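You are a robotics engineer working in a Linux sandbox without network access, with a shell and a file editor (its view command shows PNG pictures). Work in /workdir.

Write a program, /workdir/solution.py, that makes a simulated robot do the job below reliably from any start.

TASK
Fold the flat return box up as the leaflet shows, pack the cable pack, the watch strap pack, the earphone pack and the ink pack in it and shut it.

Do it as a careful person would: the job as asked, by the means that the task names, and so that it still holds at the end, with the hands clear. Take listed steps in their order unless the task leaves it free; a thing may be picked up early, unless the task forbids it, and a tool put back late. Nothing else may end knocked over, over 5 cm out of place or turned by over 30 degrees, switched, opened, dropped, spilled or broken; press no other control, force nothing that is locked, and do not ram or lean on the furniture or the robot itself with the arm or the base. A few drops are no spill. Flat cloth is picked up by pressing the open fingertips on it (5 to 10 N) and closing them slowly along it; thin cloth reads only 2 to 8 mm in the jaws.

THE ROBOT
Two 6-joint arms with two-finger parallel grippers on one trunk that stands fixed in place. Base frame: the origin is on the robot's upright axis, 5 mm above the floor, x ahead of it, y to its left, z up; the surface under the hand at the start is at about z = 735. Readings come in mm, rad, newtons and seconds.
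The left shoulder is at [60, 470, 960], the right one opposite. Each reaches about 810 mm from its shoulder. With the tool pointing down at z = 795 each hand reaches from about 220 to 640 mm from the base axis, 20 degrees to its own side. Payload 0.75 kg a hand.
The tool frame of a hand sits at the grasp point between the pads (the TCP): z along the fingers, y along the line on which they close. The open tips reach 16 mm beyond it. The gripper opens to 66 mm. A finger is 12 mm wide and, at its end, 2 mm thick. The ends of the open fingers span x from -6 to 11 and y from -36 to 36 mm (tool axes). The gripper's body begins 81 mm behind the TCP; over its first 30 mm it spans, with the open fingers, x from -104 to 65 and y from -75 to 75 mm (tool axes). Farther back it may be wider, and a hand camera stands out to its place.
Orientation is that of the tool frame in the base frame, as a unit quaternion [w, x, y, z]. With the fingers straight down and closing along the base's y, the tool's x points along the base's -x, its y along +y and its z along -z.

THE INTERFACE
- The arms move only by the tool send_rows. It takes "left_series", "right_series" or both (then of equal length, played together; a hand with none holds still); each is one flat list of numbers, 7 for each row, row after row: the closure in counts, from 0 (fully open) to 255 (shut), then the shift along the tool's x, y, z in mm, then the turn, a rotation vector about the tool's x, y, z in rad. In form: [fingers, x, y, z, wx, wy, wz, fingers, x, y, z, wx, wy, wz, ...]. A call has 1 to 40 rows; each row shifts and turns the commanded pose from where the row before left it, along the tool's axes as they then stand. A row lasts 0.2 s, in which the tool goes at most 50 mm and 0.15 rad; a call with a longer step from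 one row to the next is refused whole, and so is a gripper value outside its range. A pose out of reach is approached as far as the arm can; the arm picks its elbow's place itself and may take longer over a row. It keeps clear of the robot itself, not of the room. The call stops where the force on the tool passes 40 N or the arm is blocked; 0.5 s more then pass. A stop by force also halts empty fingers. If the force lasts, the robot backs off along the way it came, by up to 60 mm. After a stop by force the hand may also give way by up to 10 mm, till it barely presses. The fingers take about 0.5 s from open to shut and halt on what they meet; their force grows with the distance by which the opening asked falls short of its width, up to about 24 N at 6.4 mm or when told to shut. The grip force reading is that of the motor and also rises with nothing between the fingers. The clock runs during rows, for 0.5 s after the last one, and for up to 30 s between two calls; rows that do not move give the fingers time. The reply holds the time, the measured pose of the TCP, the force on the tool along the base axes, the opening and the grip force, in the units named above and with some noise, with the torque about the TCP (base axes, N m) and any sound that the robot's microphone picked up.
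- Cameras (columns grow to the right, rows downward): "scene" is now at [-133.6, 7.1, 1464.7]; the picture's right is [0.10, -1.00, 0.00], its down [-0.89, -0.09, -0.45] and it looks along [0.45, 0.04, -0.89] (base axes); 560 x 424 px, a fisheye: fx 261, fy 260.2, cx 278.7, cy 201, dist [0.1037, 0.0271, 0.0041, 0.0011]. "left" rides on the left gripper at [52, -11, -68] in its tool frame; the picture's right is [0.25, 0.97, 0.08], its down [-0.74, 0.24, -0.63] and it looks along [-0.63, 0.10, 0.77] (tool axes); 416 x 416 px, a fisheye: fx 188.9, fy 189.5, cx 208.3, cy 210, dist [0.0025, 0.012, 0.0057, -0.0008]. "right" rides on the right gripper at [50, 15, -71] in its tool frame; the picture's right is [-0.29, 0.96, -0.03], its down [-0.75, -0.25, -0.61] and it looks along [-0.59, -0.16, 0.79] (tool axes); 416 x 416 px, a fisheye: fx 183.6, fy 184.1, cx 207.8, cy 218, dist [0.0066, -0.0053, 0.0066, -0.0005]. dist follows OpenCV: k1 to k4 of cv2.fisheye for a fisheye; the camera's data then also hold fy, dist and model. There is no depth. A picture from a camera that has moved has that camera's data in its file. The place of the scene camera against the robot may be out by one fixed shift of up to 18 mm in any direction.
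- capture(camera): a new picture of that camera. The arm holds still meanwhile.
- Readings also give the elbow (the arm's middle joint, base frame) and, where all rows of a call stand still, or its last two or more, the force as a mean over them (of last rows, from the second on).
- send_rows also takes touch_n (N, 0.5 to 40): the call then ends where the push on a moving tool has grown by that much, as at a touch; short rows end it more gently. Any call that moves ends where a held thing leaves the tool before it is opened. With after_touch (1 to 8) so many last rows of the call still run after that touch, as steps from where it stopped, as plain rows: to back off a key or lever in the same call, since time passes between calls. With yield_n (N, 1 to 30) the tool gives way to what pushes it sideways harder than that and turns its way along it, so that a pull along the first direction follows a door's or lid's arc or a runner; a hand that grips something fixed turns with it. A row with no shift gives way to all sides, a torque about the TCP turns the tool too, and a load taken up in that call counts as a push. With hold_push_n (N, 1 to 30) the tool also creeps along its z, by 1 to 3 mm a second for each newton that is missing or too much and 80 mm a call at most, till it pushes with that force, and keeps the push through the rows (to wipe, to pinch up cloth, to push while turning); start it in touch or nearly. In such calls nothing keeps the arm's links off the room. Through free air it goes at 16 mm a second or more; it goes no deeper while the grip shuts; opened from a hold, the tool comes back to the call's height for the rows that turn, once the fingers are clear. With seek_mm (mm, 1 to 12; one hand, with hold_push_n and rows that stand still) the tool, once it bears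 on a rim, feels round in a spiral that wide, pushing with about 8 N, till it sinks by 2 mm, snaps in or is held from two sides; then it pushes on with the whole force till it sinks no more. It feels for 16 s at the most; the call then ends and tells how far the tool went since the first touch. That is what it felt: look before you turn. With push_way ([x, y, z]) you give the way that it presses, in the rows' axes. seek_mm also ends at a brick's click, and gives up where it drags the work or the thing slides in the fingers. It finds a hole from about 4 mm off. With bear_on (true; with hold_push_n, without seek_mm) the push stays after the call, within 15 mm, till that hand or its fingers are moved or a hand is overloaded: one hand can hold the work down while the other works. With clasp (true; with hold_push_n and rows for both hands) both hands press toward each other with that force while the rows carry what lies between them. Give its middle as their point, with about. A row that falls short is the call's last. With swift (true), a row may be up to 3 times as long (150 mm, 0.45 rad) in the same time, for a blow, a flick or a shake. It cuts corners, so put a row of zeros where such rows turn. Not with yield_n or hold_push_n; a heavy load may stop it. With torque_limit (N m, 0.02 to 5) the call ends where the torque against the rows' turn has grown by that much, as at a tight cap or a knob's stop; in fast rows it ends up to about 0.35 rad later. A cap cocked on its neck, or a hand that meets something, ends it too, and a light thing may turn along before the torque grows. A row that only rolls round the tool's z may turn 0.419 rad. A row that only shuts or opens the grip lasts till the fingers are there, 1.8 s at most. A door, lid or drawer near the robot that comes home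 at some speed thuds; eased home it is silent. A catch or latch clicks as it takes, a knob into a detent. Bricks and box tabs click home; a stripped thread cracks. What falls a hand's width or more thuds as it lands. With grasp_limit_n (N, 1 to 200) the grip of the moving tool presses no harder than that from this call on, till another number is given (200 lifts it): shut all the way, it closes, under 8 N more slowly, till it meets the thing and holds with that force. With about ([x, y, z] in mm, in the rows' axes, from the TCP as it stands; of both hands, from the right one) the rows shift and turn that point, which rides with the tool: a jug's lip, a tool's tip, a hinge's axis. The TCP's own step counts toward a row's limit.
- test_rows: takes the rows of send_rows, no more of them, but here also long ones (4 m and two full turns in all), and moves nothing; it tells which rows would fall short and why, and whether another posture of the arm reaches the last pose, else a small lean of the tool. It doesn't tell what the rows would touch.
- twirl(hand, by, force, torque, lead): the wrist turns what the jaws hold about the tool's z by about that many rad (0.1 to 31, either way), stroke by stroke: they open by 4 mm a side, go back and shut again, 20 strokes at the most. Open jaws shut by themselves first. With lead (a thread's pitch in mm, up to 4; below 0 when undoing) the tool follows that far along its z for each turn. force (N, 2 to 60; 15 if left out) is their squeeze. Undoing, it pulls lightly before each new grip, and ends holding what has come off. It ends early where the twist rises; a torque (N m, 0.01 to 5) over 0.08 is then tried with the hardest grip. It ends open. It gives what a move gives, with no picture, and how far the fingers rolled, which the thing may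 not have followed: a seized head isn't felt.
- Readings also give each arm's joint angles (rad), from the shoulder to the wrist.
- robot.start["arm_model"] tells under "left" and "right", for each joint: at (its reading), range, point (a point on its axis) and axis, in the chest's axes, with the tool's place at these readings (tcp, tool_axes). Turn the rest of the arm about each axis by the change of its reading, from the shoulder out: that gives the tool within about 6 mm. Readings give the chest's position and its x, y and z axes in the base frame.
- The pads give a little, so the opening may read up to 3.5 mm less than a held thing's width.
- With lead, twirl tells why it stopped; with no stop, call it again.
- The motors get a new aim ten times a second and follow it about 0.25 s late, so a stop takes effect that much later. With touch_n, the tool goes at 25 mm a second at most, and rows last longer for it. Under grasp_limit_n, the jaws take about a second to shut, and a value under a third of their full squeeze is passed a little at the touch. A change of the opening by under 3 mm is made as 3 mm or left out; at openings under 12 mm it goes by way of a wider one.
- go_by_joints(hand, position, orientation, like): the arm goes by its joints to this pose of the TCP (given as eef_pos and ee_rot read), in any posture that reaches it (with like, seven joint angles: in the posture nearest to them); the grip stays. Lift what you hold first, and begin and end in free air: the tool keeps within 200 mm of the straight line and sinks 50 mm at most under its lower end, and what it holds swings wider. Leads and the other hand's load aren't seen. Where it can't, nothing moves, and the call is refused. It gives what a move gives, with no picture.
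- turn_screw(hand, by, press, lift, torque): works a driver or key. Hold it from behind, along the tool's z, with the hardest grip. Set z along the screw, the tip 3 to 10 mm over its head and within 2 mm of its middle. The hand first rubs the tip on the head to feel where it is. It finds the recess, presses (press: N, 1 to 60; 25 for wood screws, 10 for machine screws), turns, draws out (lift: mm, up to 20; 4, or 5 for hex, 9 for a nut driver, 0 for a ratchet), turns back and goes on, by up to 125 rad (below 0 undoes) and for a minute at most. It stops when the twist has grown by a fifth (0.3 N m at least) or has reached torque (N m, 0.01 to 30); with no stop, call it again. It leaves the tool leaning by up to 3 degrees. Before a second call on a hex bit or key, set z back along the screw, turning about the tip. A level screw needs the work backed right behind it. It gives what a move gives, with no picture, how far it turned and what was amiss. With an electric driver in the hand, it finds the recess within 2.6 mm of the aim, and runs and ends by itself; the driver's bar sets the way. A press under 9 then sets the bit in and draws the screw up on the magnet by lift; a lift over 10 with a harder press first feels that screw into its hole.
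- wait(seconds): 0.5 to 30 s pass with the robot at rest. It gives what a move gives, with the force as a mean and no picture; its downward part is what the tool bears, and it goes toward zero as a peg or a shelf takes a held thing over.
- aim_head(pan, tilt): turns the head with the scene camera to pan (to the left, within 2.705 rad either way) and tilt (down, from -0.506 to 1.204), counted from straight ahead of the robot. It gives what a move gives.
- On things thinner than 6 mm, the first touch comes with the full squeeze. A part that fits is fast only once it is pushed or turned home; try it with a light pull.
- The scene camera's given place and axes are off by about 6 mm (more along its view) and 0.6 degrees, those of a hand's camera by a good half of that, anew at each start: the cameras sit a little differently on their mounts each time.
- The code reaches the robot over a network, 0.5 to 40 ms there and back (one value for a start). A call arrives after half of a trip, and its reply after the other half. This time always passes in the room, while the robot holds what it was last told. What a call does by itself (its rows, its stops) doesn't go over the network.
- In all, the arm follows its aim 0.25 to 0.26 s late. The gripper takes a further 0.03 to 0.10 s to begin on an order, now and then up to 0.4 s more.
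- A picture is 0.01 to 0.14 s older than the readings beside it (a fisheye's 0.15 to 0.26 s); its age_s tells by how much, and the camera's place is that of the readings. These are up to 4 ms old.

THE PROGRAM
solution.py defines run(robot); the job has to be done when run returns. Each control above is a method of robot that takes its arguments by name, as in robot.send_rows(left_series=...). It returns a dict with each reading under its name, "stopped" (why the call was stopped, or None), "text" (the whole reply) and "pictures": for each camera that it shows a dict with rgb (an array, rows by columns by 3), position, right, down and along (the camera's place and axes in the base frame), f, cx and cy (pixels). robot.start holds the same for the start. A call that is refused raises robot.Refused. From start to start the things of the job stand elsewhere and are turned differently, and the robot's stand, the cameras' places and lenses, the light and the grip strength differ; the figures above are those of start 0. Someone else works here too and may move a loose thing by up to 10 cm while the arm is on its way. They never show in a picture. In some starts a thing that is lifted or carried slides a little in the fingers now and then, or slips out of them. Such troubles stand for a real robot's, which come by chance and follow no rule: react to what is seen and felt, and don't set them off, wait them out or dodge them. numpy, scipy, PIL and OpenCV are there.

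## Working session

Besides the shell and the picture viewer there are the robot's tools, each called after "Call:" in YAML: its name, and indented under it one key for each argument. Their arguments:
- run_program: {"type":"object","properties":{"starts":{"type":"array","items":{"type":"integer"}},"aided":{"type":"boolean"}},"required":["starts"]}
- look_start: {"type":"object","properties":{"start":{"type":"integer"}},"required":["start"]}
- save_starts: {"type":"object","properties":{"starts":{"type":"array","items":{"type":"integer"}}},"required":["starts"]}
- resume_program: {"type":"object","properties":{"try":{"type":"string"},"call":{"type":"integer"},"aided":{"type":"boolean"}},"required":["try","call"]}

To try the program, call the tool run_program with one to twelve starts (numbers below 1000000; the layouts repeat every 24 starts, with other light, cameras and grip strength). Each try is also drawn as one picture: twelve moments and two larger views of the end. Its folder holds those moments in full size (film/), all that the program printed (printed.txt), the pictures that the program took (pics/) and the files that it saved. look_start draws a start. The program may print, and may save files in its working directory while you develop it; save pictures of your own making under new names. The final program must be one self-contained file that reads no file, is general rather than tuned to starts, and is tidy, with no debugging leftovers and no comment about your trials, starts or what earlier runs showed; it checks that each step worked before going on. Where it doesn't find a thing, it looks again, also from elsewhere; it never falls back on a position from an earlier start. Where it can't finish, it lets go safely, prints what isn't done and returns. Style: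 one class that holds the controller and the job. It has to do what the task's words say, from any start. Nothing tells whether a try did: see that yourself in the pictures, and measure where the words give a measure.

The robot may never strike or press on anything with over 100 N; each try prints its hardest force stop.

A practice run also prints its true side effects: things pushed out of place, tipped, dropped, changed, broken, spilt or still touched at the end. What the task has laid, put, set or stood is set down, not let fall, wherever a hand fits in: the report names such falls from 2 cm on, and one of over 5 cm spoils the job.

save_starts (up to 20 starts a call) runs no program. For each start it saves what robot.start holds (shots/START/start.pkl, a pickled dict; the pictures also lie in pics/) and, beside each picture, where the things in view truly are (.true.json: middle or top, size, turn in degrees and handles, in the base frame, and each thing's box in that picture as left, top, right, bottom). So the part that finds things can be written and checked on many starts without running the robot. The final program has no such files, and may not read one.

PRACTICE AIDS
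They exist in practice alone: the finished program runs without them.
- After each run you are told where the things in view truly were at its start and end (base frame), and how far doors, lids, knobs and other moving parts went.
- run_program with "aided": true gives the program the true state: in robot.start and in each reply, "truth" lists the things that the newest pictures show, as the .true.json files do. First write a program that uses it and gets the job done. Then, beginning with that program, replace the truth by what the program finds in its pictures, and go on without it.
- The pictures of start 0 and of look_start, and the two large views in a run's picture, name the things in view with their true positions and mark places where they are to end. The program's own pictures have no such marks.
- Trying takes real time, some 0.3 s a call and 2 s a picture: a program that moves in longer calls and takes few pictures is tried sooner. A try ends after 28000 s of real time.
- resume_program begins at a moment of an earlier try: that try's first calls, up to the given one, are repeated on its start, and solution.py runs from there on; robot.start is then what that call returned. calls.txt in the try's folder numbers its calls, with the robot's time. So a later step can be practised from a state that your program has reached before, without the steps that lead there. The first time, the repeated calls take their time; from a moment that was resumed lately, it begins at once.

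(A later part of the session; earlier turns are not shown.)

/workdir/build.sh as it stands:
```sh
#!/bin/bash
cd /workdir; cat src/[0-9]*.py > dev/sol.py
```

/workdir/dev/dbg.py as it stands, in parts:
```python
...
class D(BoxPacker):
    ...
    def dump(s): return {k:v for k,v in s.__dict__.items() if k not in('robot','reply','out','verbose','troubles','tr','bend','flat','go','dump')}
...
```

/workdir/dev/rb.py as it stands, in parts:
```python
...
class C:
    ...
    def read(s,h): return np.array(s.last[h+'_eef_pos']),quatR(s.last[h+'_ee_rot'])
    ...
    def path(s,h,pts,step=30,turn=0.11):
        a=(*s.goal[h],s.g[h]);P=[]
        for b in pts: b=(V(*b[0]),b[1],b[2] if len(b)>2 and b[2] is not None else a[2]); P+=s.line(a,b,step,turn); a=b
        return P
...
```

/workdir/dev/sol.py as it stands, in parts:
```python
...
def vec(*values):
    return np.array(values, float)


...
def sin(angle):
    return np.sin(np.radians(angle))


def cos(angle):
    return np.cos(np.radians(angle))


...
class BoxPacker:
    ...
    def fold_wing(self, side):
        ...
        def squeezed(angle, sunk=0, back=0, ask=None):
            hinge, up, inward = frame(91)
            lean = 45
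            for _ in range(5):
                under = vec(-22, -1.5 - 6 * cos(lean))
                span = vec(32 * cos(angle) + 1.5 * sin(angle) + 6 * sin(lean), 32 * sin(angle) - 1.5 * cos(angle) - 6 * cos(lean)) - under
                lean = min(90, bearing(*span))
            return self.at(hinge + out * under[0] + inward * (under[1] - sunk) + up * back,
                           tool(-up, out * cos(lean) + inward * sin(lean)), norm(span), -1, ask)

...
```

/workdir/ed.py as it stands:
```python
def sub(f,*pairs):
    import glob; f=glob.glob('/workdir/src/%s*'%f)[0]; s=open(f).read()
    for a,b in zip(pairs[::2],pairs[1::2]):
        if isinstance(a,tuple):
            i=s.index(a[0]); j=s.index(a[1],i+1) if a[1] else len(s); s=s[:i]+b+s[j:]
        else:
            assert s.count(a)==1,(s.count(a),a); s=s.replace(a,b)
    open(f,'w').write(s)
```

```bash
cd /workdir && ./build.sh && cp dev/sol.py solution.py && cp solution.py good_173.py && rm -rf src_173 && cp -r src src_173 && wc -l solution.py && awk '{ if (length($0)>130) n++; if (length($0)>m) m=length($0) } END {print "lines>130:", n, "max", m}' solution.py && grep -n "open(\|truth\|import \|pickle\|imwrite" solution.py; python3 -m pyflakes solution.py 2>&1 | head; grep -n "^class \|^def run" solution.py; grep -n -B2 "# -----" solution.py | grep -v "^--$" | head -50
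```

```text
1594 solution.py
lines>130: 1 max 138
6:import re
7:from collections import namedtuple
8:from contextlib import suppress
9:from itertools import product
11:import cv2
12:import numpy as np
13:from scipy.ndimage import map_coordinates
14:from scipy.spatial.transform import Rotation
python3.13: No module named pyflakes
263:class BoxPacker:
1593:def run(robot):
280-        self.aim = {hand: Aim(*self.pose(hand), WIDE) for hand in HANDS}
281-        self.command = {hand: self.reading(hand) for hand in HANDS}
282:    # ---------------------------------------------------------------- kinematics
358-        return max((aims[0], flipped(aims[0])), key=lambda first: self.ease(hand, aligned(aims, first)))
359-
360:    # ---------------------------------------------------------------- motion
518-        self.call("wait", seconds=seconds)
519-
520:    # ---------------------------------------------------------------- the box frame
549-        return (tip - self.origin()) @ self.heading() + closing * np.sign(closing @ side) * self.gap(hand) / 2
550-
551:    # ---------------------------------------------------------------- the box in the pictures
862-        raise RuntimeError("the box isn't to be made out")
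863-
864:    # ---------------------------------------------------------------- the tray and the packs in the pictures
916-        fit, match = max(found, key=lambda pair: pair[0])
917-        return (match, .15) if fit > .7 else (block, clearness)
918:    # ---------------------------------------------------------------- ways to handle card
1061-        self.go(RIGHT, grasp(rest, 28, 60), step=20)
1062-
1063:    # ---------------------------------------------------------------- folding
1309-
1310-
1311:    # ---------------------------------------------------------------- the tray
1364-        self.state[BOX_YAW] += bend
1365-
1366:    # ---------------------------------------------------------------- packing
1470-            self.stow(pack, block)
1471-
1472:    # ---------------------------------------------------------------- the lid
1544-        self.press_shut()
1545-
1546:    # ---------------------------------------------------------------- the job
```

```bash
cd /workdir && python3 - <<'E'
import ast,re
s=open('dev/sol.py').read(); t=ast.parse(s)
names=[n.name for n in ast.walk(t) if isinstance(n,ast.FunctionDef)]
names+=[x.id for n in t.body if isinstance(n,ast.Assign) for tg in n.targets for x in ast.walk(tg) if isinstance(x,ast.Name)]
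print('unused:',[n for n in set(names) if len(re.findall(r'\b'+n+r'\b',s))<2])
E
```

```text
unused: ['__init__']
```

```bash
cd /workdir && cat > e1.py <<'E'
import sys,glob; sys.path.insert(0,'/workdir')
from ed import sub
old="""                span = vec(32 * cos(angle) + 1.5 * sin(angle) + 6 * sin(lean), 32 * sin(angle) - 1.5 * cos(angle) - 6 * cos(lean)) - under
"""
if old in open('src/3_folding.py').read():
    sub(3,old,"""                span = vec(32 * cos(angle) + 1.5 * sin(angle) + 6 * sin(lean),
                           32 * sin(angle) - 1.5 * cos(angle) - 6 * cos(lean)) - under
""")
for i,f in enumerate(sorted(glob.glob('src/[0-5]*.py'))):
    s=open(f).read().strip('\n')+'\n'
    open(f,'w').write(('\n' if i else '')+s)
E
python3 e1.py && ./build.sh && cp dev/sol.py solution.py && python3 - <<'E'
import ast
a,b=(ast.dump(ast.parse(open(f).read())) for f in('/workdir/solution.py','/workdir/good_173.py'))
print('same program as batch 173:',a==b)
E
grep -n -B2 "# -----" solution.py | grep -v "^--$" | cut -c1-70 | head -40; md5sum solution.py
```

```text
same program as batch 173: True
281-        self.command = {hand: self.reading(hand) for hand in HANDS
282-
283:    # ------------------------------------------------------------
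359-        return max((aims[0], flipped(aims[0])), key=lambda first: 
360-
361:    # ------------------------------------------------------------
519-        self.call("wait", seconds=seconds)
520-
521:    # ------------------------------------------------------------
550-        return (tip - self.origin()) @ self.heading() + closing * 
551-
552:    # ------------------------------------------------------------
863-        raise RuntimeError("the box isn't to be made out")
864-
865:    # ------------------------------------------------------------
918-        return (match, .15) if fit > .7 else (block, clearness)
919-
920:    # ------------------------------------------------------------
1063-        self.go(RIGHT, grasp(rest, 28, 60), step=20)
1064-
1065:    # -----------------------------------------------------------
1311-        self.park(LEFT)
1312-
1313:    # -----------------------------------------------------------
1366-        self.state[BOX_YAW] += bend
1367-
1368:    # -----------------------------------------------------------
1472-            self.stow(pack, block)
1473-
1474:    # -----------------------------------------------------------
1546-        self.press_shut()
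1547-
1548:    # -----------------------------------------------------------
f5dc37b7b70bd8970433d6206e4106f7  solution.py
```

Call:
run_program:
  starts: [291,292,293,294,295,296,297,298,299,300,301,302]

```text
start 291: the program ran to its end; ended at 1201 s after 583 calls; force stops 0; side effects: none; picture: runs/174_start291/film.png
truly, at the start (base frame, mm): flat return box middle [336.0, -150.0, 745.0], turned 178.0 degrees; cable pack middle [326.0, 67.0, 756.0], turned 176.0 degrees; flat return box inside top [336.0, -151.0, 746.0], turned 178.0 degrees; watch strap pack middle [352.0, 150.0, 756.0], turned -91.0 degrees; earphone pack middle [420.0, 80.0, 758.0], turned -179.0 degrees; ink pack middle [449.0, 161.0, 757.0], turned -91.0 degrees; flat return box front wall middle [339.0, -58.0, 745.0], turned to -0.0 degrees (shut 90.0, open 0.0); flat return box wall top middle [340.0, -32.0, 745.0], turned to -0.0 degrees (shut 90.0, open 0.0); flat return box right side middle [227.0, -147.0, 745.0], turned to 0.0 degrees (shut 90.0, open 0.0); flat return box back wall middle [334.0, -242.0, 745.0], turned to -0.0 degrees (shut 90.0, open 0.0); flat return box left side middle [445.0, -153.0, 745.0], turned to 0.0 degrees (shut 90.0, open 0.0); flat return box inner wall middle [340.0, -7.0, 745.0], turned to 0.0 degrees (shut 90.0, open 0.0); flat return box right front ear middle [230.0, -52.0, 745.0], turned to -0.0 degrees (shut 90.0, open 0.0); flat return box left front ear middle [448.0, -59.0, 745.0], turned to -0.0 degrees (shut 90.0, open 0.0); flat return box right back ear middle [225.0, -238.0, 745.0], turned to 0.0 degrees (shut 90.0, open 0.0); flat return box left back ear middle [443.0, -244.0, 745.0], turned to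 0.0 degrees (shut 90.0, open 0.0)
truly, at the end (base frame, mm): flat return box inside top [438.0, -296.0, 746.0], turned -123.0 degrees; ink pack middle [436.0, -249.0, 756.0], turned -31.0 degrees; flat return box right lid wing middle [397.0, -366.0, 773.0], turned to 92.0 degrees (shut 90.0, open 0.0); flat return box right side middle [390.0, -368.0, 767.0], turned to 89.2 degrees (shut 90.0, open 0.0); flat return box lid middle [443.0, -299.0, 790.0], turned to 92.7 degrees (shut 90.0, open 0.0); flat return box wall top middle [381.0, -260.0, 790.0], turned to 90.3 degrees (shut 90.0, open 0.0); flat return box lid flap middle [388.0, -264.0, 772.0], turned to 85.4 degrees (shut 90.0, open 0.0); flat return box inner wall middle [384.0, -261.0, 768.0], turned to 90.2 degrees (shut 90.0, open 0.0); goods tray middle [386.0, 103.0, 749.0], turned 88.0 degrees; flat return box front wall middle [379.0, -258.0, 767.0], turned to 89.4 degrees (shut 90.0, open 0.0); flat return box left side middle [484.0, -222.0, 767.0], turned to 89.2 degrees (shut 90.0, open 0.0); red t-shirt middle [627.0, 353.0, 780.0], its own corners (two of the hem, then the upper outer ends) [[560.0, 364.0, 748.0], [620.0, 354.0, 749.0], [655.0, 261.0, 750.0], [574.0, 419.0, 748.0]], the middle of its top edge [727.0, 323.0, 749.0], 19% lying open; returns basket middle [635.0, 344.0, 773.0], turned -94.0 degrees
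truly, parts that move: flat return box front wall turns from 90 (shut) to 0 (open) degrees: -0 at the start, -0.1 to 90.7 on the way, 89.4 at the end; flat return box wall top turns from 90 (shut) to 0 (open) degrees: -0 at the start, -0 to 90.4 on the way, 90.3 at the end; flat return box right side turns from 90 (shut) to 0 (open) degrees: 0 at the start, 0 to 147.2 on the way, 89.2 at the end; flat return box back wall turns from 90 (shut) to 0 (open) degrees: -0 at the start, -0.6 to 90.6 on the way, 87.2 at the end; flat return box left side turns from 90 (shut) to 0 (open) degrees: 0 at the start, 0 to 145.1 on the way, 89.2 at the end; flat return box inner wall turns from 90 (shut) to 0 (open) degrees: 0 at the start, -0.2 to 126.3 on the way, 90.2 at the end; flat return box right front ear turns from 90 (shut) to 0 (open) degrees: -0 at the start, -30.7 to 153.5 on the way, 89.6 at the end; flat return box left front ear turns from 90 (shut) to 0 (open) degrees: -0 at the start, -20.2 to 153.2 on the way, 89.6 at the end
The box is folded, packed and shut.

start 292: the program ran to its end; ended at 1148 s after 558 calls; force stops 0; side effects: none; picture: runs/174_start292/film.png
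truly, at the start (base frame, mm): flat return box middle [315.0, -120.0, 736.0], turned -89.0 degrees; cable pack middle [302.0, 94.0, 747.0], turned -144.0 degrees; flat return box inside top [317.0, -120.0, 737.0], turned -89.0 degrees; watch strap pack middle [304.0, 173.0, 747.0], turned -143.0 degrees; earphone pack middle [401.0, 96.0, 748.0], turned 105.0 degrees; ink pack middle [413.0, 186.0, 748.0], turned 105.0 degrees; red t-shirt middle [546.0, 411.0, 771.0], its own corners (two of the hem, then the upper outer ends) [[479.0, 413.0, 740.0], [540.0, 411.0, 740.0], [586.0, 323.0, 740.0], [486.0, 469.0, 739.0]], the middle of its top edge [650.0, 394.0, 740.0], 19% lying open; goods tray middle [359.0, 134.0, 740.0], turned 91.0 degrees; returns basket middle [556.0, 403.0, 766.0], turned -86.0 degrees; flat return box left side middle [314.0, -11.0, 736.0], turned to 0.0 degrees (shut 90.0, open 0.0); flat return box front wall middle [223.0, -121.0, 736.0], turned to -0.0 degrees (shut 90.0, open 0.0); flat return box left front ear middle [219.0, -12.0, 736.0], turned to -0.0 degrees (shut 90.0, open 0.0); flat return box wall top middle [198.0, -122.0, 736.0], turned to -0.0 degrees (shut 90.0, open 0.0); flat return box inner wall middle [172.0, -122.0, 736.0], turned to 0.0 degrees (shut 90.0, open 0.0); flat return box back wall middle [407.0, -119.0, 736.0], turned to -0.0 degrees (shut 90.0, open 0.0); flat return box left back ear middle [405.0, -10.0, 736.0], turned to 0.0 degrees (shut 90.0, open 0.0)
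truly, at the end (base frame, mm): flat return box inside top [425.0, -304.0, 737.0], turned -123.0 degrees; ink pack middle [425.0, -254.0, 747.0], turned 149.0 degrees; flat return box right lid wing middle [382.0, -374.0, 764.0], turned to 91.8 degrees (shut 90.0, open 0.0); flat return box right side middle [376.0, -375.0, 759.0], turned to 90.0 degrees (shut 90.0, open 0.0); flat return box lid middle [429.0, -307.0, 781.0], turned to 93.0 degrees (shut 90.0, open 0.0); goods tray middle [359.0, 134.0, 740.0], turned 91.0 degrees; flat return box wall top middle [368.0, -267.0, 781.0], turned to 90.3 degrees (shut 90.0, open 0.0); flat return box lid flap middle [375.0, -271.0, 762.0], turned to 85.0 degrees (shut 90.0, open 0.0); flat return box inner wall middle [371.0, -269.0, 759.0], turned to 90.2 degrees (shut 90.0, open 0.0); flat return box front wall middle [365.0, -265.0, 759.0], turned to 89.4 degrees (shut 90.0, open 0.0); red t-shirt middle [546.0, 411.0, 771.0], its own corners (two of the hem, then the upper outer ends) [[479.0, 413.0, 740.0], [540.0, 411.0, 740.0], [586.0, 323.0, 740.0], [486.0, 469.0, 739.0]], the middle of its top edge [650.0, 394.0, 740.0], 19% lying open; flat return box left side middle [471.0, -231.0, 759.0], turned to 89.3 degrees (shut 90.0, open 0.0); returns basket middle [556.0, 403.0, 766.0], turned -86.0 degrees
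truly, parts that move: flat return box left side turns from 90 (shut) to 0 (open) degrees: 0 at the start, 0 to 146.1 on the way, 89.3 at the end; flat return box front wall turns from 90 (shut) to 0 (open) degrees: -0 at the start, -0.2 to 90.7 on the way, 89.4 at the end; flat return box left front ear turns from 90 (shut) to 0 (open) degrees: -0 at the start, -23 to 153.1 on the way, 89.6 at the end; flat return box wall top turns from 90 (shut) to 0 (open) degrees: -0 at the start, -3 to 90.4 on the way, 90.3 at the end; flat return box inner wall turns from 90 (shut) to 0 (open) degrees: 0 at the start, 0 to 129.2 on the way, 90.2 at the end; flat return box back wall turns from 90 (shut) to 0 (open) degrees: -0 at the start, -1.2 to 90.6 on the way, 87.2 at the end; flat return box left back ear turns from 90 (shut) to 0 (open) degrees: 0 at the start, -23.4 to 152.8 on the way, 89.3 at the end; flat return box right side turns from 90 (shut) to 0 (open) degrees: 0 at the start, 0 to 147.4 on the way, 90 at the end
The box is folded, packed and shut.

start 293: the program ran to its end; ended at 1227 s after 592 calls; force stops 0; side effects: none; picture: runs/174_start293/film.png
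truly, at the start (base frame, mm): flat return box middle [483.0, -253.0, 734.0], turned 172.0 degrees; cable pack middle [495.0, 126.0, 745.0], turned 125.0 degrees; flat return box inside top [483.0, -255.0, 736.0], turned 172.0 degrees; watch strap pack middle [526.0, 53.0, 745.0], turned 179.0 degrees; earphone pack middle [380.0, 94.0, 746.0], turned 46.0 degrees; ink pack middle [424.0, 44.0, 746.0], turned 153.0 degrees; flat return box right side middle [375.0, -237.0, 734.0], turned to 0.0 degrees (shut 90.0, open 0.0); flat return box right front ear middle [389.0, -144.0, 734.0], turned to -0.0 degrees (shut 90.0, open 0.0); flat return box right back ear middle [363.0, -328.0, 734.0], turned to 0.0 degrees (shut 90.0, open 0.0); goods tray middle [455.0, 83.0, 739.0], turned -77.0 degrees; flat return box front wall middle [497.0, -162.0, 734.0], turned to -0.0 degrees (shut 90.0, open 0.0); flat return box wall top middle [501.0, -137.0, 734.0], turned to -0.0 degrees (shut 90.0, open 0.0); flat return box back wall middle [470.0, -344.0, 734.0], turned to -0.0 degrees (shut 90.0, open 0.0); flat return box inner wall middle [504.0, -112.0, 734.0], turned to 0.0 degrees (shut 90.0, open 0.0); flat return box right lid wing middle [359.0, -418.0, 734.0], turned to 0.0 degrees (shut 90.0, open 0.0); flat return box lid middle [458.0, -430.0, 734.0], turned to 0.0 degrees (shut 90.0, open 0.0)
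truly, at the end (base frame, mm): flat return box middle [420.0, -291.0, 734.0], turned -123.0 degrees; cable pack middle [464.0, -277.0, 744.0], turned 146.0 degrees; flat return box inside top [422.0, -292.0, 736.0], turned -123.0 degrees; earphone pack middle [419.0, -340.0, 745.0], turned 146.0 degrees; ink pack middle [423.0, -241.0, 745.0], turned -32.0 degrees; flat return box right lid wing middle [380.0, -362.0, 762.0], turned to 92.0 degrees (shut 90.0, open 0.0); flat return box right side middle [373.0, -364.0, 757.0], turned to 89.2 degrees (shut 90.0, open 0.0); flat return box right back ear middle [442.0, -379.0, 757.0], turned to 89.3 degrees (shut 90.0, open 0.0); flat return box lid middle [426.0, -295.0, 779.0], turned to 92.8 degrees (shut 90.0, open 0.0); flat return box wall top middle [365.0, -255.0, 779.0], turned to 89.6 degrees (shut 90.0, open 0.0); flat return box back wall middle [479.0, -329.0, 757.0], turned to 87.2 degrees (shut 90.0, open 0.0); flat return box lid flap middle [371.0, -260.0, 761.0], turned to 85.2 degrees (shut 90.0, open 0.0); flat return box inner wall middle [368.0, -257.0, 757.0], turned to 91.0 degrees (shut 90.0, open 0.0); flat return box front wall middle [362.0, -254.0, 757.0], turned to 89.4 degrees (shut 90.0, open 0.0); flat return box left back ear middle [509.0, -276.0, 757.0], turned to 89.3 degrees (shut 90.0, open 0.0); goods tray middle [449.0, 81.0, 739.0], turned -77.0 degrees
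truly, parts that move: flat return box right side turns from 90 (shut) to 0 (open) degrees: 0 at the start, 0 to 147.5 on the way, 89.2 at the end; flat return box right front ear turns from 90 (shut) to 0 (open) degrees: -0 at the start, -32 to 153.4 on the way, 89.6 at the end; flat return box right back ear turns from 90 (shut) to 0 (open) degrees: 0 at the start, -31.9 to 152.4 on the way, 89.3 at the end; flat return box front wall turns from 90 (shut) to 0 (open) degrees: -0 at the start, -0.1 to 90.6 on the way, 89.4 at the end; flat return box wall top turns from 90 (shut) to 0 (open) degrees: -0 at the start, -0 to 89.6 on the way, 89.6 at the end; flat return box back wall turns from 90 (shut) to 0 (open) degrees: -0 at the start, -1 to 90.6 on the way, 87.2 at the end; flat return box inner wall turns from 90 (shut) to 0 (open) degrees: 0 at the start, 0 to 127 on the way, 91 at the end; flat return box right lid wing turns from 90 (shut) to 0 (open) degrees: 0 at the start, 0 to 172 on the way, 92 at the end
The box is folded, packed and shut.

start 294: the program ran to its end; ended at 1157 s after 555 calls; force stops 0; side effects: none; picture: runs/174_start294/film.png
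truly, at the start (base frame, mm): flat return box middle [459.0, -269.0, 747.0], turned -112.0 degrees; cable pack middle [463.0, 124.0, 758.0], turned 50.0 degrees; flat return box inside top [461.0, -270.0, 748.0], turned -112.0 degrees; watch strap pack middle [453.0, 68.0, 758.0], turned -122.0 degrees; earphone pack middle [364.0, 31.0, 759.0], turned 94.0 degrees; ink pack middle [367.0, 121.0, 759.0], turned -22.0 degrees; flat return box wall top middle [350.0, -226.0, 747.0], turned to -0.0 degrees (shut 90.0, open 0.0); flat return box inner wall middle [326.0, -217.0, 747.0], turned to 0.0 degrees (shut 90.0, open 0.0); flat return box front wall middle [374.0, -236.0, 747.0], turned to -0.0 degrees (shut 90.0, open 0.0); flat return box left front ear middle [412.0, -133.0, 747.0], turned to -0.0 degrees (shut 90.0, open 0.0); flat return box right front ear middle [331.0, -336.0, 747.0], turned to -0.0 degrees (shut 90.0, open 0.0); flat return box left side middle [499.0, -168.0, 747.0], turned to 0.0 degrees (shut 90.0, open 0.0); flat return box right side middle [419.0, -371.0, 747.0], turned to 0.0 degrees (shut 90.0, open 0.0); goods tray middle [408.0, 93.0, 752.0], turned -82.0 degrees; flat return box back wall middle [545.0, -303.0, 747.0], turned to -0.0 degrees (shut 90.0, open 0.0); flat return box left back ear middle [584.0, -202.0, 747.0], turned to 0.0 degrees (shut 90.0, open 0.0)
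truly, at the end (base frame, mm): cable pack middle [466.0, -304.0, 757.0], turned 147.0 degrees; flat return box inside top [424.0, -318.0, 748.0], turned -124.0 degrees; earphone pack middle [423.0, -364.0, 758.0], turned 145.0 degrees; ink pack middle [426.0, -264.0, 758.0], turned 148.0 degrees; flat return box right lid wing middle [381.0, -387.0, 775.0], turned to 91.4 degrees (shut 90.0, open 0.0); flat return box right side middle [374.0, -389.0, 770.0], turned to 89.7 degrees (shut 90.0, open 0.0); flat return box right back ear middle [443.0, -405.0, 770.0], turned to 89.4 degrees (shut 90.0, open 0.0); flat return box lid middle [428.0, -321.0, 792.0], turned to 92.7 degrees (shut 90.0, open 0.0); flat return box wall top middle [368.0, -280.0, 792.0], turned to 88.7 degrees (shut 90.0, open 0.0); flat return box back wall middle [481.0, -356.0, 770.0], turned to 87.2 degrees (shut 90.0, open 0.0); flat return box lid flap middle [374.0, -285.0, 774.0], turned to 85.3 degrees (shut 90.0, open 0.0); flat return box inner wall middle [370.0, -282.0, 770.0], turned to 91.8 degrees (shut 90.0, open 0.0); flat return box front wall middle [365.0, -278.0, 770.0], turned to 89.4 degrees (shut 90.0, open 0.0); goods tray middle [406.0, 88.0, 752.0], turned -82.0 degrees; flat return box left back ear middle [511.0, -303.0, 770.0], turned to 89.3 degrees (shut 90.0, open 0.0); flat return box left lid wing middle [471.0, -252.0, 775.0], turned to 91.5 degrees (shut 90.0, open 0.0)
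truly, parts that move: flat return box wall top turns from 90 (shut) to 0 (open) degrees: -0 at the start, -0 to 88.8 on the way, 88.7 at the end; flat return box inner wall turns from 90 (shut) to 0 (open) degrees: 0 at the start, -0.1 to 124.6 on the way, 91.8 at the end; flat return box front wall turns from 90 (shut) to 0 (open) degrees: -0 at the start, -0.1 to 90.7 on the way, 89.4 at the end; flat return box left front ear turns from 90 (shut) to 0 (open) degrees: -0 at the start, -24.8 to 152.6 on the way, 89.6 at the end; flat return box right front ear turns from 90 (shut) to 0 (open) degrees: -0 at the start, -32.9 to 152.5 on the way, 89.6 at the end; flat return box left side turns from 90 (shut) to 0 (open) degrees: 0 at the start, 0 to 144.9 on the way, 89.1 at the end; flat return box right side turns from 90 (shut) to 0 (open) degrees: 0 at the start, 0 to 147.7 on the way, 89.7 at the end; flat return box back wall turns from 90 (shut) to 0 (open) degrees: -0 at the start, -1 to 90.6 on the way, 87.2 at the end
The box is folded, packed and shut.

start 295: the program ran to its end; ended at 1224 s after 580 calls; force stops 0; side effects: none; picture: runs/174_start295/film.png
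truly, at the start (base frame, mm): flat return box middle [479.0, -287.0, 745.0], turned 165.0 degrees; cable pack middle [437.0, 9.0, 757.0], turned -157.0 degrees; flat return box inside top [479.0, -289.0, 747.0], turned 165.0 degrees; watch strap pack middle [438.0, 94.0, 757.0], turned -55.0 degrees; earphone pack middle [544.0, 22.0, 758.0], turned 133.0 degrees; ink pack middle [533.0, 102.0, 758.0], turned 10.0 degrees; flat return box right side middle [374.0, -259.0, 745.0], turned to 0.0 degrees (shut 90.0, open 0.0); flat return box right back ear middle [351.0, -348.0, 745.0], turned to 0.0 degrees (shut 90.0, open 0.0); flat return box right front ear middle [398.0, -168.0, 745.0], turned to -0.0 degrees (shut 90.0, open 0.0); flat return box front wall middle [502.0, -198.0, 745.0], turned to -0.0 degrees (shut 90.0, open 0.0); flat return box back wall middle [456.0, -376.0, 745.0], turned to -0.0 degrees (shut 90.0, open 0.0); flat return box wall top middle [509.0, -173.0, 745.0], turned to -0.0 degrees (shut 90.0, open 0.0); flat return box inner wall middle [515.0, -148.0, 745.0], turned to 0.0 degrees (shut 90.0, open 0.0); flat return box right lid wing middle [338.0, -437.0, 745.0], turned to 0.0 degrees (shut 90.0, open 0.0); flat return box lid middle [434.0, -459.0, 745.0], turned to 0.0 degrees (shut 90.0, open 0.0); flat return box left side middle [585.0, -314.0, 745.0], turned to 0.0 degrees (shut 90.0, open 0.0)
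truly, at the end (base frame, mm): cable pack middle [471.0, -323.0, 756.0], turned -33.0 degrees; flat return box inside top [434.0, -337.0, 747.0], turned -123.0 degrees; earphone pack middle [430.0, -385.0, 757.0], turned 146.0 degrees; ink pack middle [435.0, -283.0, 757.0], turned 149.0 degrees; flat return box right lid wing middle [392.0, -406.0, 774.0], turned to 92.3 degrees (shut 90.0, open 0.0); flat return box right side middle [385.0, -408.0, 768.0], turned to 89.2 degrees (shut 90.0, open 0.0); flat return box right back ear middle [455.0, -423.0, 768.0], turned to 89.3 degrees (shut 90.0, open 0.0); flat return box lid middle [439.0, -339.0, 791.0], turned to 92.5 degrees (shut 90.0, open 0.0); flat return box wall top middle [377.0, -300.0, 790.0], turned to 89.8 degrees (shut 90.0, open 0.0); flat return box lid flap middle [384.0, -304.0, 773.0], turned to 85.6 degrees (shut 90.0, open 0.0); flat return box inner wall middle [380.0, -301.0, 768.0], turned to 90.8 degrees (shut 90.0, open 0.0); flat return box front wall middle [375.0, -298.0, 768.0], turned to 89.4 degrees (shut 90.0, open 0.0); flat return box back wall middle [492.0, -374.0, 768.0], turned to 87.1 degrees (shut 90.0, open 0.0); flat return box left back ear middle [522.0, -320.0, 768.0], turned to 89.3 degrees (shut 90.0, open 0.0); flat return box left lid wing middle [481.0, -269.0, 774.0], turned to 90.1 degrees (shut 90.0, open 0.0); flat return box left side middle [480.0, -263.0, 768.0], turned to 89.2 degrees (shut 90.0, open 0.0)
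truly, parts that move: flat return box right side turns from 90 (shut) to 0 (open) degrees: 0 at the start, 0 to 145.5 on the way, 89.2 at the end; flat return box right back ear turns from 90 (shut) to 0 (open) degrees: 0 at the start, -26.4 to 153.2 on the way, 89.3 at the end; flat return box right front ear turns from 90 (shut) to 0 (open) degrees: -0 at the start, -26.5 to 152.8 on the way, 89.6 at the end; flat return box front wall turns from 90 (shut) to 0 (open) degrees: -0 at the start, -0.1 to 90.6 on the way, 89.4 at the end; flat return box back wall turns from 90 (shut) to 0 (open) degrees: -0 at the start, -0.7 to 90.6 on the way, 87.1 at the end; flat return box wall top turns from 90 (shut) to 0 (open) degrees: -0 at the start, -2.9 to 89.8 on the way, 89.8 at the end; flat return box inner wall turns from 90 (shut) to 0 (open) degrees: 0 at the start, -0.1 to 126 on the way, 90.8 at the end; flat return box right lid wing turns from 90 (shut) to 0 (open) degrees: 0 at the start, 0 to 172 on the way, 92.3 at the end
The box is folded, packed and shut.

start 296: the program ran to its end; ended at 1250 s after 595 calls; force stops 0; side effects: none; picture: runs/174_start296/film.png
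truly, at the start (base frame, mm): flat return box middle [325.0, -179.0, 733.0], turned -75.0 degrees; cable pack middle [337.0, 156.0, 745.0], turned -7.0 degrees; flat return box inside top [326.0, -178.0, 735.0], turned -75.0 degrees; watch strap pack middle [358.0, 96.0, 744.0], turned -84.0 degrees; earphone pack middle [456.0, 135.0, 746.0], turned -121.0 degrees; ink pack middle [393.0, 200.0, 746.0], turned -54.0 degrees; goods tray middle [383.0, 143.0, 738.0], turned 118.0 degrees; flat return box left side middle [296.0, -73.0, 733.0], turned to 0.0 degrees (shut 90.0, open 0.0); flat return box back wall middle [413.0, -155.0, 733.0], turned to -0.0 degrees (shut 90.0, open 0.0); flat return box left back ear middle [384.0, -50.0, 733.0], turned to 0.0 degrees (shut 90.0, open 0.0); flat return box front wall middle [236.0, -203.0, 733.0], turned to -0.0 degrees (shut 90.0, open 0.0); flat return box left front ear middle [205.0, -98.0, 733.0], turned to -0.0 degrees (shut 90.0, open 0.0); flat return box wall top middle [211.0, -210.0, 733.0], turned to -0.0 degrees (shut 90.0, open 0.0); flat return box right side middle [353.0, -284.0, 733.0], turned to 0.0 degrees (shut 90.0, open 0.0); flat return box inner wall middle [186.0, -216.0, 733.0], turned to -0.0 degrees (shut 90.0, open 0.0); flat return box right back ear middle [441.0, -260.0, 733.0], turned to 0.0 degrees (shut 90.0, open 0.0)
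truly, at the end (base frame, mm): flat return box middle [412.0, -331.0, 733.0], turned -123.0 degrees; cable pack middle [455.0, -321.0, 743.0], turned 147.0 degrees; flat return box inside top [414.0, -332.0, 735.0], turned -123.0 degrees; ink pack middle [415.0, -283.0, 745.0], turned -32.0 degrees; flat return box right lid wing middle [371.0, -402.0, 761.0], turned to 91.7 degrees (shut 90.0, open 0.0); flat return box right side middle [365.0, -404.0, 756.0], turned to 89.6 degrees (shut 90.0, open 0.0); flat return box lid middle [418.0, -335.0, 778.0], turned to 93.1 degrees (shut 90.0, open 0.0); flat return box wall top middle [357.0, -295.0, 778.0], turned to 88.2 degrees (shut 90.0, open 0.0); flat return box back wall middle [471.0, -370.0, 756.0], turned to 87.2 degrees (shut 90.0, open 0.0); flat return box lid flap middle [363.0, -299.0, 759.0], turned to 84.9 degrees (shut 90.0, open 0.0); goods tray middle [380.0, 144.0, 738.0], turned 117.0 degrees; flat return box inner wall middle [360.0, -297.0, 756.0], turned to 92.3 degrees (shut 90.0, open 0.0); flat return box front wall middle [354.0, -293.0, 756.0], turned to 89.4 degrees (shut 90.0, open 0.0); flat return box left back ear middle [501.0, -316.0, 756.0], turned to 89.3 degrees (shut 90.0, open 0.0); flat return box left lid wing middle [461.0, -266.0, 761.0], turned to 92.1 degrees (shut 90.0, open 0.0); flat return box left side middle [460.0, -259.0, 756.0], turned to 89.2 degrees (shut 90.0, open 0.0)
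truly, parts that move: flat return box left side turns from 90 (shut) to 0 (open) degrees: 0 at the start, 0 to 145.7 on the way, 89.2 at the end; flat return box back wall turns from 90 (shut) to 0 (open) degrees: -0 at the start, -1.4 to 90.6 on the way, 87.2 at the end; flat return box left back ear turns from 90 (shut) to 0 (open) degrees: 0 at the start, -22.3 to 153 on the way, 89.3 at the end; flat return box front wall turns from 90 (shut) to 0 (open) degrees: -0 at the start, -0.4 to 90.7 on the way, 89.4 at the end; flat return box left front ear turns from 90 (shut) to 0 (open) degrees: -0 at the start, -22 to 152.4 on the way, 89.6 at the end; flat return box wall top turns from 90 (shut) to 0 (open) degrees: -0 at the start, -1.9 to 88.3 on the way, 88.2 at the end; flat return box right side turns from 90 (shut) to 0 (open) degrees: 0 at the start, 0 to 147.1 on the way, 89.6 at the end; flat return box inner wall turns from 90 (shut) to 0 (open) degrees: -0 at the start, -0 to 127.6 on the way, 92.3 at the end
The box is folded, packed and shut.

start 297: the program ran to its end; ended at 1154 s after 559 calls; force stops 0; side effects: none; picture: runs/174_start297/film.png
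truly, at the start (base frame, mm): flat return box middle [369.0, -105.0, 738.0], turned -104.0 degrees; cable pack middle [306.0, 94.0, 749.0], turned -79.0 degrees; flat return box inside top [371.0, -106.0, 739.0], turned -104.0 degrees; watch strap pack middle [308.0, 174.0, 749.0], turned 147.0 degrees; earphone pack middle [417.0, 98.0, 750.0], turned -119.0 degrees; ink pack middle [388.0, 170.0, 750.0], turned 52.0 degrees; flat return box front wall middle [280.0, -83.0, 738.0], turned to -0.0 degrees (shut 90.0, open 0.0); flat return box wall top middle [255.0, -77.0, 738.0], turned to -0.0 degrees (shut 90.0, open 0.0); flat return box right side middle [343.0, -211.0, 738.0], turned to 0.0 degrees (shut 90.0, open 0.0); flat return box inner wall middle [230.0, -71.0, 738.0], turned to 0.0 degrees (shut 90.0, open 0.0); flat return box right front ear middle [252.0, -189.0, 738.0], turned to -0.0 degrees (shut 90.0, open 0.0); flat return box back wall middle [459.0, -127.0, 738.0], turned to -0.0 degrees (shut 90.0, open 0.0); flat return box left side middle [396.0, 1.0, 738.0], turned to 0.0 degrees (shut 90.0, open 0.0); flat return box left front ear middle [304.0, 23.0, 738.0], turned to -0.0 degrees (shut 90.0, open 0.0); goods tray middle [352.0, 139.0, 742.0], turned 89.0 degrees; flat return box right back ear middle [432.0, -233.0, 738.0], turned to 0.0 degrees (shut 90.0, open 0.0)
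truly, at the end (base frame, mm): flat return box middle [430.0, -299.0, 738.0], turned -123.0 degrees; flat return box inside top [431.0, -300.0, 739.0], turned -123.0 degrees; ink pack middle [429.0, -250.0, 750.0], turned 148.0 degrees; flat return box right lid wing middle [389.0, -370.0, 766.0], turned to 91.9 degrees (shut 90.0, open 0.0); flat return box right side middle [383.0, -372.0, 760.0], turned to 89.9 degrees (shut 90.0, open 0.0); flat return box lid middle [436.0, -303.0, 783.0], turned to 92.7 degrees (shut 90.0, open 0.0); goods tray middle [352.0, 140.0, 742.0], turned 89.0 degrees; flat return box wall top middle [374.0, -264.0, 783.0], turned to 89.9 degrees (shut 90.0, open 0.0); flat return box lid flap middle [381.0, -268.0, 765.0], turned to 85.3 degrees (shut 90.0, open 0.0); flat return box inner wall middle [377.0, -265.0, 761.0], turned to 90.7 degrees (shut 90.0, open 0.0); flat return box front wall middle [372.0, -262.0, 760.0], turned to 89.4 degrees (shut 90.0, open 0.0); flat return box left side middle [477.0, -226.0, 760.0], turned to 89.2 degrees (shut 90.0, open 0.0); red t-shirt middle [595.0, 387.0, 773.0], its own corners (two of the hem, then the upper outer ends) [[528.0, 391.0, 742.0], [589.0, 386.0, 742.0], [632.0, 298.0, 743.0], [537.0, 447.0, 741.0]], the middle of its top edge [698.0, 366.0, 742.0], 19% lying open; returns basket middle [604.0, 379.0, 768.0], turned -88.0 degrees
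truly, parts that move: flat return box front wall turns from 90 (shut) to 0 (open) degrees: -0 at the start, -0.1 to 90.6 on the way, 89.4 at the end; flat return box wall top turns from 90 (shut) to 0 (open) degrees: -0 at the start, -2.6 to 89.9 on the way, 89.9 at the end; flat return box right side turns from 90 (shut) to 0 (open) degrees: 0 at the start, 0 to 148.7 on the way, 89.9 at the end; flat return box inner wall turns from 90 (shut) to 0 (open) degrees: 0 at the start, 0 to 125.7 on the way, 90.7 at the end; flat return box right front ear turns from 90 (shut) to 0 (open) degrees: -0 at the start, -37.2 to 154.3 on the way, 89.6 at the end; flat return box back wall turns from 90 (shut) to 0 (open) degrees: -0 at the start, -0.8 to 90.6 on the way, 87.2 at the end; flat return box left side turns from 90 (shut) to 0 (open) degrees: 0 at the start, 0 to 145 on the way, 89.2 at the end; flat return box left front ear turns from 90 (shut) to 0 (open) degrees: -0 at the start, -25 to 152.1 on the way, 89.6 at the end
The box is folded, packed and shut.

start 298: the program ran to its end; ended at 1239 s after 591 calls; force stops 0; side effects: none; picture: runs/174_start298/film.png
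truly, at the start (base frame, mm): flat return box middle [336.0, -281.0, 734.0], turned -57.0 degrees; cable pack middle [353.0, 91.0, 745.0], turned 114.0 degrees; flat return box inside top [337.0, -280.0, 736.0], turned -57.0 degrees; watch strap pack middle [392.0, 7.0, 746.0], turned 148.0 degrees; earphone pack middle [290.0, 37.0, 746.0], turned -76.0 degrees; ink pack middle [322.0, -28.0, 746.0], turned -178.0 degrees; flat return box right back ear middle [471.0, -323.0, 734.0], turned to 0.0 degrees (shut 90.0, open 0.0); flat return box right side middle [395.0, -373.0, 734.0], turned to 0.0 degrees (shut 90.0, open 0.0); flat return box back wall middle [413.0, -231.0, 734.0], turned to -0.0 degrees (shut 90.0, open 0.0); flat return box right lid wing middle [541.0, -266.0, 734.0], turned to 0.0 degrees (shut 90.0, open 0.0); flat return box right front ear middle [315.0, -424.0, 734.0], turned to -0.0 degrees (shut 90.0, open 0.0); goods tray middle [339.0, 31.0, 739.0], turned -66.0 degrees; flat return box lid middle [486.0, -185.0, 734.0], turned to 0.0 degrees (shut 90.0, open 0.0); flat return box front wall middle [258.0, -331.0, 734.0], turned to -0.0 degrees (shut 90.0, open 0.0); flat return box wall top middle [237.0, -345.0, 734.0], turned to -0.0 degrees (shut 90.0, open 0.0); flat return box left back ear middle [353.0, -140.0, 734.0], turned to 0.0 degrees (shut 90.0, open 0.0)
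truly, at the end (base frame, mm): flat return box middle [432.0, -279.0, 734.0], turned -123.0 degrees; cable pack middle [479.0, -265.0, 744.0], turned 149.0 degrees; flat return box inside top [434.0, -280.0, 736.0], turned -123.0 degrees; earphone pack middle [430.0, -331.0, 745.0], turned -35.0 degrees; ink pack middle [435.0, -240.0, 746.0], turned -32.0 degrees; flat return box right lid wing middle [391.0, -349.0, 762.0], turned to 92.3 degrees (shut 90.0, open 0.0); flat return box right side middle [385.0, -351.0, 757.0], turned to 89.2 degrees (shut 90.0, open 0.0); flat return box right back ear middle [454.0, -366.0, 757.0], turned to 89.3 degrees (shut 90.0, open 0.0); flat return box lid middle [438.0, -283.0, 779.0], turned to 92.8 degrees (shut 90.0, open 0.0); flat return box wall top middle [377.0, -243.0, 779.0], turned to 90.3 degrees (shut 90.0, open 0.0); flat return box back wall middle [491.0, -317.0, 757.0], turned to 87.2 degrees (shut 90.0, open 0.0); flat return box lid flap middle [384.0, -247.0, 761.0], turned to 85.2 degrees (shut 90.0, open 0.0); flat return box inner wall middle [380.0, -244.0, 757.0], turned to 90.2 degrees (shut 90.0, open 0.0); flat return box front wall middle [374.0, -241.0, 757.0], turned to 89.4 degrees (shut 90.0, open 0.0); goods tray middle [342.0, 39.0, 739.0], turned -66.0 degrees; flat return box left back ear middle [521.0, -264.0, 757.0], turned to 89.3 degrees (shut 90.0, open 0.0)
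truly, parts that move: flat return box right back ear turns from 90 (shut) to 0 (open) degrees: 0 at the start, -21.3 to 150.7 on the way, 89.3 at the end; flat return box right side turns from 90 (shut) to 0 (open) degrees: 0 at the start, 0 to 145.3 on the way, 89.2 at the end; flat return box back wall turns from 90 (shut) to 0 (open) degrees: -0 at the start, -1.2 to 90.6 on the way, 87.2 at the end; flat return box right lid wing turns from 90 (shut) to 0 (open) degrees: 0 at the start, 0 to 172 on the way, 92.3 at the end; flat return box right front ear turns from 90 (shut) to 0 (open) degrees: -0 at the start, -20.9 to 152.5 on the way, 89.6 at the end; flat return box lid turns from 90 (shut) to 0 (open) degrees: 0 at the start, -1.2 to 92.9 on the way, 92.8 at the end; flat return box front wall turns from 90 (shut) to 0 (open) degrees: -0 at the start, -0.2 to 90.6 on the way, 89.4 at the end; flat return box wall top turns from 90 (shut) to 0 (open) degrees: -0 at the start, -2.5 to 90.3 on the way, 90.3 at the end
ink pack: a finger is blocked
The box is folded, packed and shut.

start 299: the program ran to its end; ended at 1183 s after 561 calls; force stops 0; side effects: none; picture: runs/174_start299/film.png
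truly, at the start (base frame, mm): flat return box middle [479.0, -306.0, 748.0], turned 177.0 degrees; cable pack middle [332.0, 94.0, 759.0], turned -20.0 degrees; flat return box inside top [479.0, -308.0, 749.0], turned 177.0 degrees; watch strap pack middle [416.0, 81.0, 758.0], turned -173.0 degrees; earphone pack middle [422.0, -19.0, 759.0], turned -144.0 degrees; ink pack middle [342.0, -33.0, 760.0], turned 140.0 degrees; flat return box right side middle [370.0, -299.0, 748.0], turned to 0.0 degrees (shut 90.0, open 0.0); flat return box right front ear middle [376.0, -205.0, 748.0], turned to -0.0 degrees (shut 90.0, open 0.0); flat return box front wall middle [484.0, -214.0, 748.0], turned to -0.0 degrees (shut 90.0, open 0.0); flat return box right back ear middle [364.0, -390.0, 748.0], turned to 0.0 degrees (shut 90.0, open 0.0); flat return box wall top middle [486.0, -188.0, 748.0], turned to -0.0 degrees (shut 90.0, open 0.0); flat return box back wall middle [473.0, -397.0, 748.0], turned to -0.0 degrees (shut 90.0, open 0.0); flat return box inner wall middle [487.0, -163.0, 748.0], turned to 0.0 degrees (shut 90.0, open 0.0); goods tray middle [373.0, 42.0, 752.0], turned 5.0 degrees; flat return box left side middle [588.0, -312.0, 748.0], turned to 0.0 degrees (shut 90.0, open 0.0); flat return box right lid wing middle [369.0, -481.0, 748.0], turned to 0.0 degrees (shut 90.0, open 0.0)
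truly, at the end (base frame, mm): cable pack middle [461.0, -290.0, 758.0], turned 148.0 degrees; flat return box inside top [423.0, -301.0, 749.0], turned -122.0 degrees; earphone pack middle [421.0, -351.0, 758.0], turned -35.0 degrees; ink pack middle [421.0, -248.0, 759.0], turned -30.0 degrees; flat return box right lid wing middle [381.0, -371.0, 776.0], turned to 92.7 degrees (shut 90.0, open 0.0); flat return box right side middle [375.0, -373.0, 770.0], turned to 89.3 degrees (shut 90.0, open 0.0); flat return box right back ear middle [444.0, -387.0, 770.0], turned to 89.3 degrees (shut 90.0, open 0.0); flat return box lid middle [427.0, -304.0, 793.0], turned to 92.7 degrees (shut 90.0, open 0.0); flat return box wall top middle [365.0, -264.0, 793.0], turned to 89.9 degrees (shut 90.0, open 0.0); flat return box back wall middle [480.0, -337.0, 770.0], turned to 87.2 degrees (shut 90.0, open 0.0); flat return box lid flap middle [372.0, -269.0, 775.0], turned to 86.0 degrees (shut 90.0, open 0.0); flat return box inner wall middle [368.0, -266.0, 770.0], turned to 90.0 degrees (shut 90.0, open 0.0); flat return box front wall middle [363.0, -262.0, 770.0], turned to 89.4 degrees (shut 90.0, open 0.0); flat return box left back ear middle [510.0, -283.0, 770.0], turned to 89.3 degrees (shut 90.0, open 0.0); goods tray middle [376.0, 41.0, 752.0], turned 5.0 degrees; flat return box left side middle [468.0, -226.0, 770.0], turned to 89.3 degrees (shut 90.0, open 0.0)
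truly, parts that move: flat return box right side turns from 90 (shut) to 0 (open) degrees: 0 at the start, 0 to 149.3 on the way, 89.3 at the end; flat return box right front ear turns from 90 (shut) to 0 (open) degrees: -0 at the start, -40.1 to 153.7 on the way, 89.6 at the end; flat return box front wall turns from 90 (shut) to 0 (open) degrees: -0 at the start, -0.1 to 90.7 on the way, 89.4 at the end; flat return box right back ear turns from 90 (shut) to 0 (open) degrees: 0 at the start, -40 to 153.1 on the way, 89.3 at the end; flat return box wall top turns from 90 (shut) to 0 (open) degrees: -0 at the start, -2.8 to 90.6 on the way, 89.9 at the end; flat return box back wall turns from 90 (shut) to 0 (open) degrees: -0 at the start, -1 to 90.6 on the way, 87.2 at the end; flat return box inner wall turns from 90 (shut) to 0 (open) degrees: 0 at the start, 0 to 128.2 on the way, 90 at the end; flat return box left side turns from 90 (shut) to 0 (open) degrees: 0 at the start, 0 to 145.8 on the way, 89.3 at the end
The box is folded, packed and shut.

start 300: the program ran to its end; ended at 1187 s after 556 calls; force stops 0; side effects: none; picture: runs/174_start300/film.png
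truly, at the start (base frame, mm): flat return box middle [344.0, -212.0, 739.0], turned 178.0 degrees; cable pack middle [387.0, 178.0, 751.0], turned 19.0 degrees; flat return box inside top [344.0, -214.0, 740.0], turned 178.0 degrees; watch strap pack middle [409.0, 99.0, 750.0], turned 111.0 degrees; earphone pack middle [281.0, 157.0, 752.0], turned 93.0 degrees; ink pack middle [289.0, 90.0, 750.0], turned 150.0 degrees; goods tray middle [335.0, 132.0, 743.0], turned -81.0 degrees; flat return box back wall middle [341.0, -304.0, 739.0], turned to -0.0 degrees (shut 90.0, open 0.0); flat return box left side middle [453.0, -216.0, 739.0], turned to 0.0 degrees (shut 90.0, open 0.0); flat return box front wall middle [348.0, -121.0, 739.0], turned to -0.0 degrees (shut 90.0, open 0.0); flat return box right side middle [235.0, -209.0, 739.0], turned to 0.0 degrees (shut 90.0, open 0.0); flat return box wall top middle [349.0, -95.0, 739.0], turned to -0.0 degrees (shut 90.0, open 0.0); flat return box left back ear middle [450.0, -307.0, 739.0], turned to 0.0 degrees (shut 90.0, open 0.0); flat return box left front ear middle [457.0, -122.0, 739.0], turned to -0.0 degrees (shut 90.0, open 0.0); flat return box right back ear middle [232.0, -300.0, 739.0], turned to 0.0 degrees (shut 90.0, open 0.0); flat return box inner wall middle [349.0, -69.0, 739.0], turned to 0.0 degrees (shut 90.0, open 0.0)
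truly, at the end (base frame, mm): flat return box middle [438.0, -291.0, 739.0], turned -123.0 degrees; cable pack middle [478.0, -284.0, 750.0], turned 149.0 degrees; flat return box inside top [440.0, -292.0, 740.0], turned -123.0 degrees; earphone pack middle [436.0, -348.0, 751.0], turned 146.0 degrees; ink pack middle [439.0, -236.0, 749.0], turned -32.0 degrees; flat return box right lid wing middle [398.0, -362.0, 767.0], turned to 92.2 degrees (shut 90.0, open 0.0); flat return box right side middle [392.0, -364.0, 762.0], turned to 89.3 degrees (shut 90.0, open 0.0); flat return box right back ear middle [461.0, -379.0, 762.0], turned to 89.3 degrees (shut 90.0, open 0.0); goods tray middle [329.0, 146.0, 743.0], turned -82.0 degrees; flat return box lid middle [444.0, -295.0, 784.0], turned to 92.5 degrees (shut 90.0, open 0.0); flat return box wall top middle [383.0, -256.0, 784.0], turned to 89.7 degrees (shut 90.0, open 0.0); flat return box back wall middle [497.0, -329.0, 762.0], turned to 87.2 degrees (shut 90.0, open 0.0); flat return box lid flap middle [389.0, -260.0, 767.0], turned to 85.9 degrees (shut 90.0, open 0.0); flat return box inner wall middle [386.0, -258.0, 762.0], turned to 90.5 degrees (shut 90.0, open 0.0); flat return box front wall middle [380.0, -254.0, 762.0], turned to 89.4 degrees (shut 90.0, open 0.0); flat return box left side middle [485.0, -218.0, 762.0], turned to 89.3 degrees (shut 90.0, open 0.0)
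truly, parts that move: flat return box back wall turns from 90 (shut) to 0 (open) degrees: -0 at the start, -0.7 to 90.6 on the way, 87.2 at the end; flat return box left side turns from 90 (shut) to 0 (open) degrees: 0 at the start, 0 to 147.3 on the way, 89.3 at the end; flat return box front wall turns from 90 (shut) to 0 (open) degrees: -0 at the start, -0.1 to 90.6 on the way, 89.4 at the end; flat return box right side turns from 90 (shut) to 0 (open) degrees: 0 at the start, 0 to 148.4 on the way, 89.3 at the end; flat return box wall top turns from 90 (shut) to 0 (open) degrees: -0 at the start, -2.4 to 90.3 on the way, 89.7 at the end; flat return box left back ear turns from 90 (shut) to 0 (open) degrees: 0 at the start, -30.9 to 154.3 on the way, 89.3 at the end; flat return box left front ear turns from 90 (shut) to 0 (open) degrees: -0 at the start, -31 to 152.5 on the way, 89.6 at the end; flat return box right back ear turns from 90 (shut) to 0 (open) degrees: 0 at the start, -36.1 to 152.8 on the way, 89.3 at the end
The box is folded, packed and shut.

start 301: the program ran to its end; ended at 1185 s after 564 calls; force stops 0; side effects: none; picture: runs/174_start301/film.png
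truly, at the start (base frame, mm): flat return box middle [371.0, -246.0, 739.0], turned -159.0 degrees; cable pack middle [409.0, 113.0, 750.0], turned 127.0 degrees; flat return box inside top [372.0, -247.0, 740.0], turned -159.0 degrees; watch strap pack middle [423.0, 23.0, 750.0], turned 12.0 degrees; earphone pack middle [312.0, 121.0, 750.0], turned -93.0 degrees; ink pack middle [324.0, 24.0, 751.0], turned -60.0 degrees; goods tray middle [369.0, 62.0, 743.0], turned -86.0 degrees; flat return box left back ear middle [506.0, -291.0, 739.0], turned to 0.0 degrees (shut 90.0, open 0.0); flat return box back wall middle [405.0, -331.0, 739.0], turned to -0.0 degrees (shut 90.0, open 0.0); flat return box inner wall middle [319.0, -112.0, 739.0], turned to 0.0 degrees (shut 90.0, open 0.0); flat return box left side middle [473.0, -206.0, 739.0], turned to 0.0 degrees (shut 90.0, open 0.0); flat return box wall top middle [329.0, -136.0, 739.0], turned to -0.0 degrees (shut 90.0, open 0.0); flat return box left front ear middle [439.0, -118.0, 739.0], turned to -0.0 degrees (shut 90.0, open 0.0); flat return box left lid wing middle [529.0, -378.0, 739.0], turned to 0.0 degrees (shut 90.0, open 0.0); flat return box lid middle [436.0, -412.0, 739.0], turned to 0.0 degrees (shut 90.0, open 0.0); flat return box front wall middle [338.0, -160.0, 739.0], turned to -0.0 degrees (shut 90.0, open 0.0)
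truly, at the end (base frame, mm): flat return box middle [423.0, -307.0, 739.0], turned -122.0 degrees; flat return box inside top [424.0, -308.0, 740.0], turned -122.0 degrees; ink pack middle [425.0, -256.0, 749.0], turned -30.0 degrees; flat return box right lid wing middle [383.0, -379.0, 767.0], turned to 91.5 degrees (shut 90.0, open 0.0); flat return box right side middle [376.0, -381.0, 761.0], turned to 89.3 degrees (shut 90.0, open 0.0); flat return box lid middle [429.0, -311.0, 784.0], turned to 92.7 degrees (shut 90.0, open 0.0); flat return box wall top middle [367.0, -272.0, 784.0], turned to 90.5 degrees (shut 90.0, open 0.0); flat return box lid flap middle [374.0, -276.0, 766.0], turned to 85.4 degrees (shut 90.0, open 0.0); flat return box inner wall middle [370.0, -274.0, 762.0], turned to 90.0 degrees (shut 90.0, open 0.0); flat return box front wall middle [364.0, -270.0, 761.0], turned to 89.4 degrees (shut 90.0, open 0.0); goods tray middle [367.0, 63.0, 743.0], turned -87.0 degrees; flat return box left side middle [469.0, -234.0, 761.0], turned to 89.3 degrees (shut 90.0, open 0.0); red t-shirt middle [614.0, 334.0, 774.0], its own corners (two of the hem, then the upper outer ends) [[546.0, 332.0, 743.0], [608.0, 333.0, 743.0], [659.0, 249.0, 743.0], [550.0, 389.0, 742.0]], the middle of its top edge [719.0, 323.0, 743.0], 19% lying open; returns basket middle [624.0, 327.0, 771.0], turned -83.0 degrees
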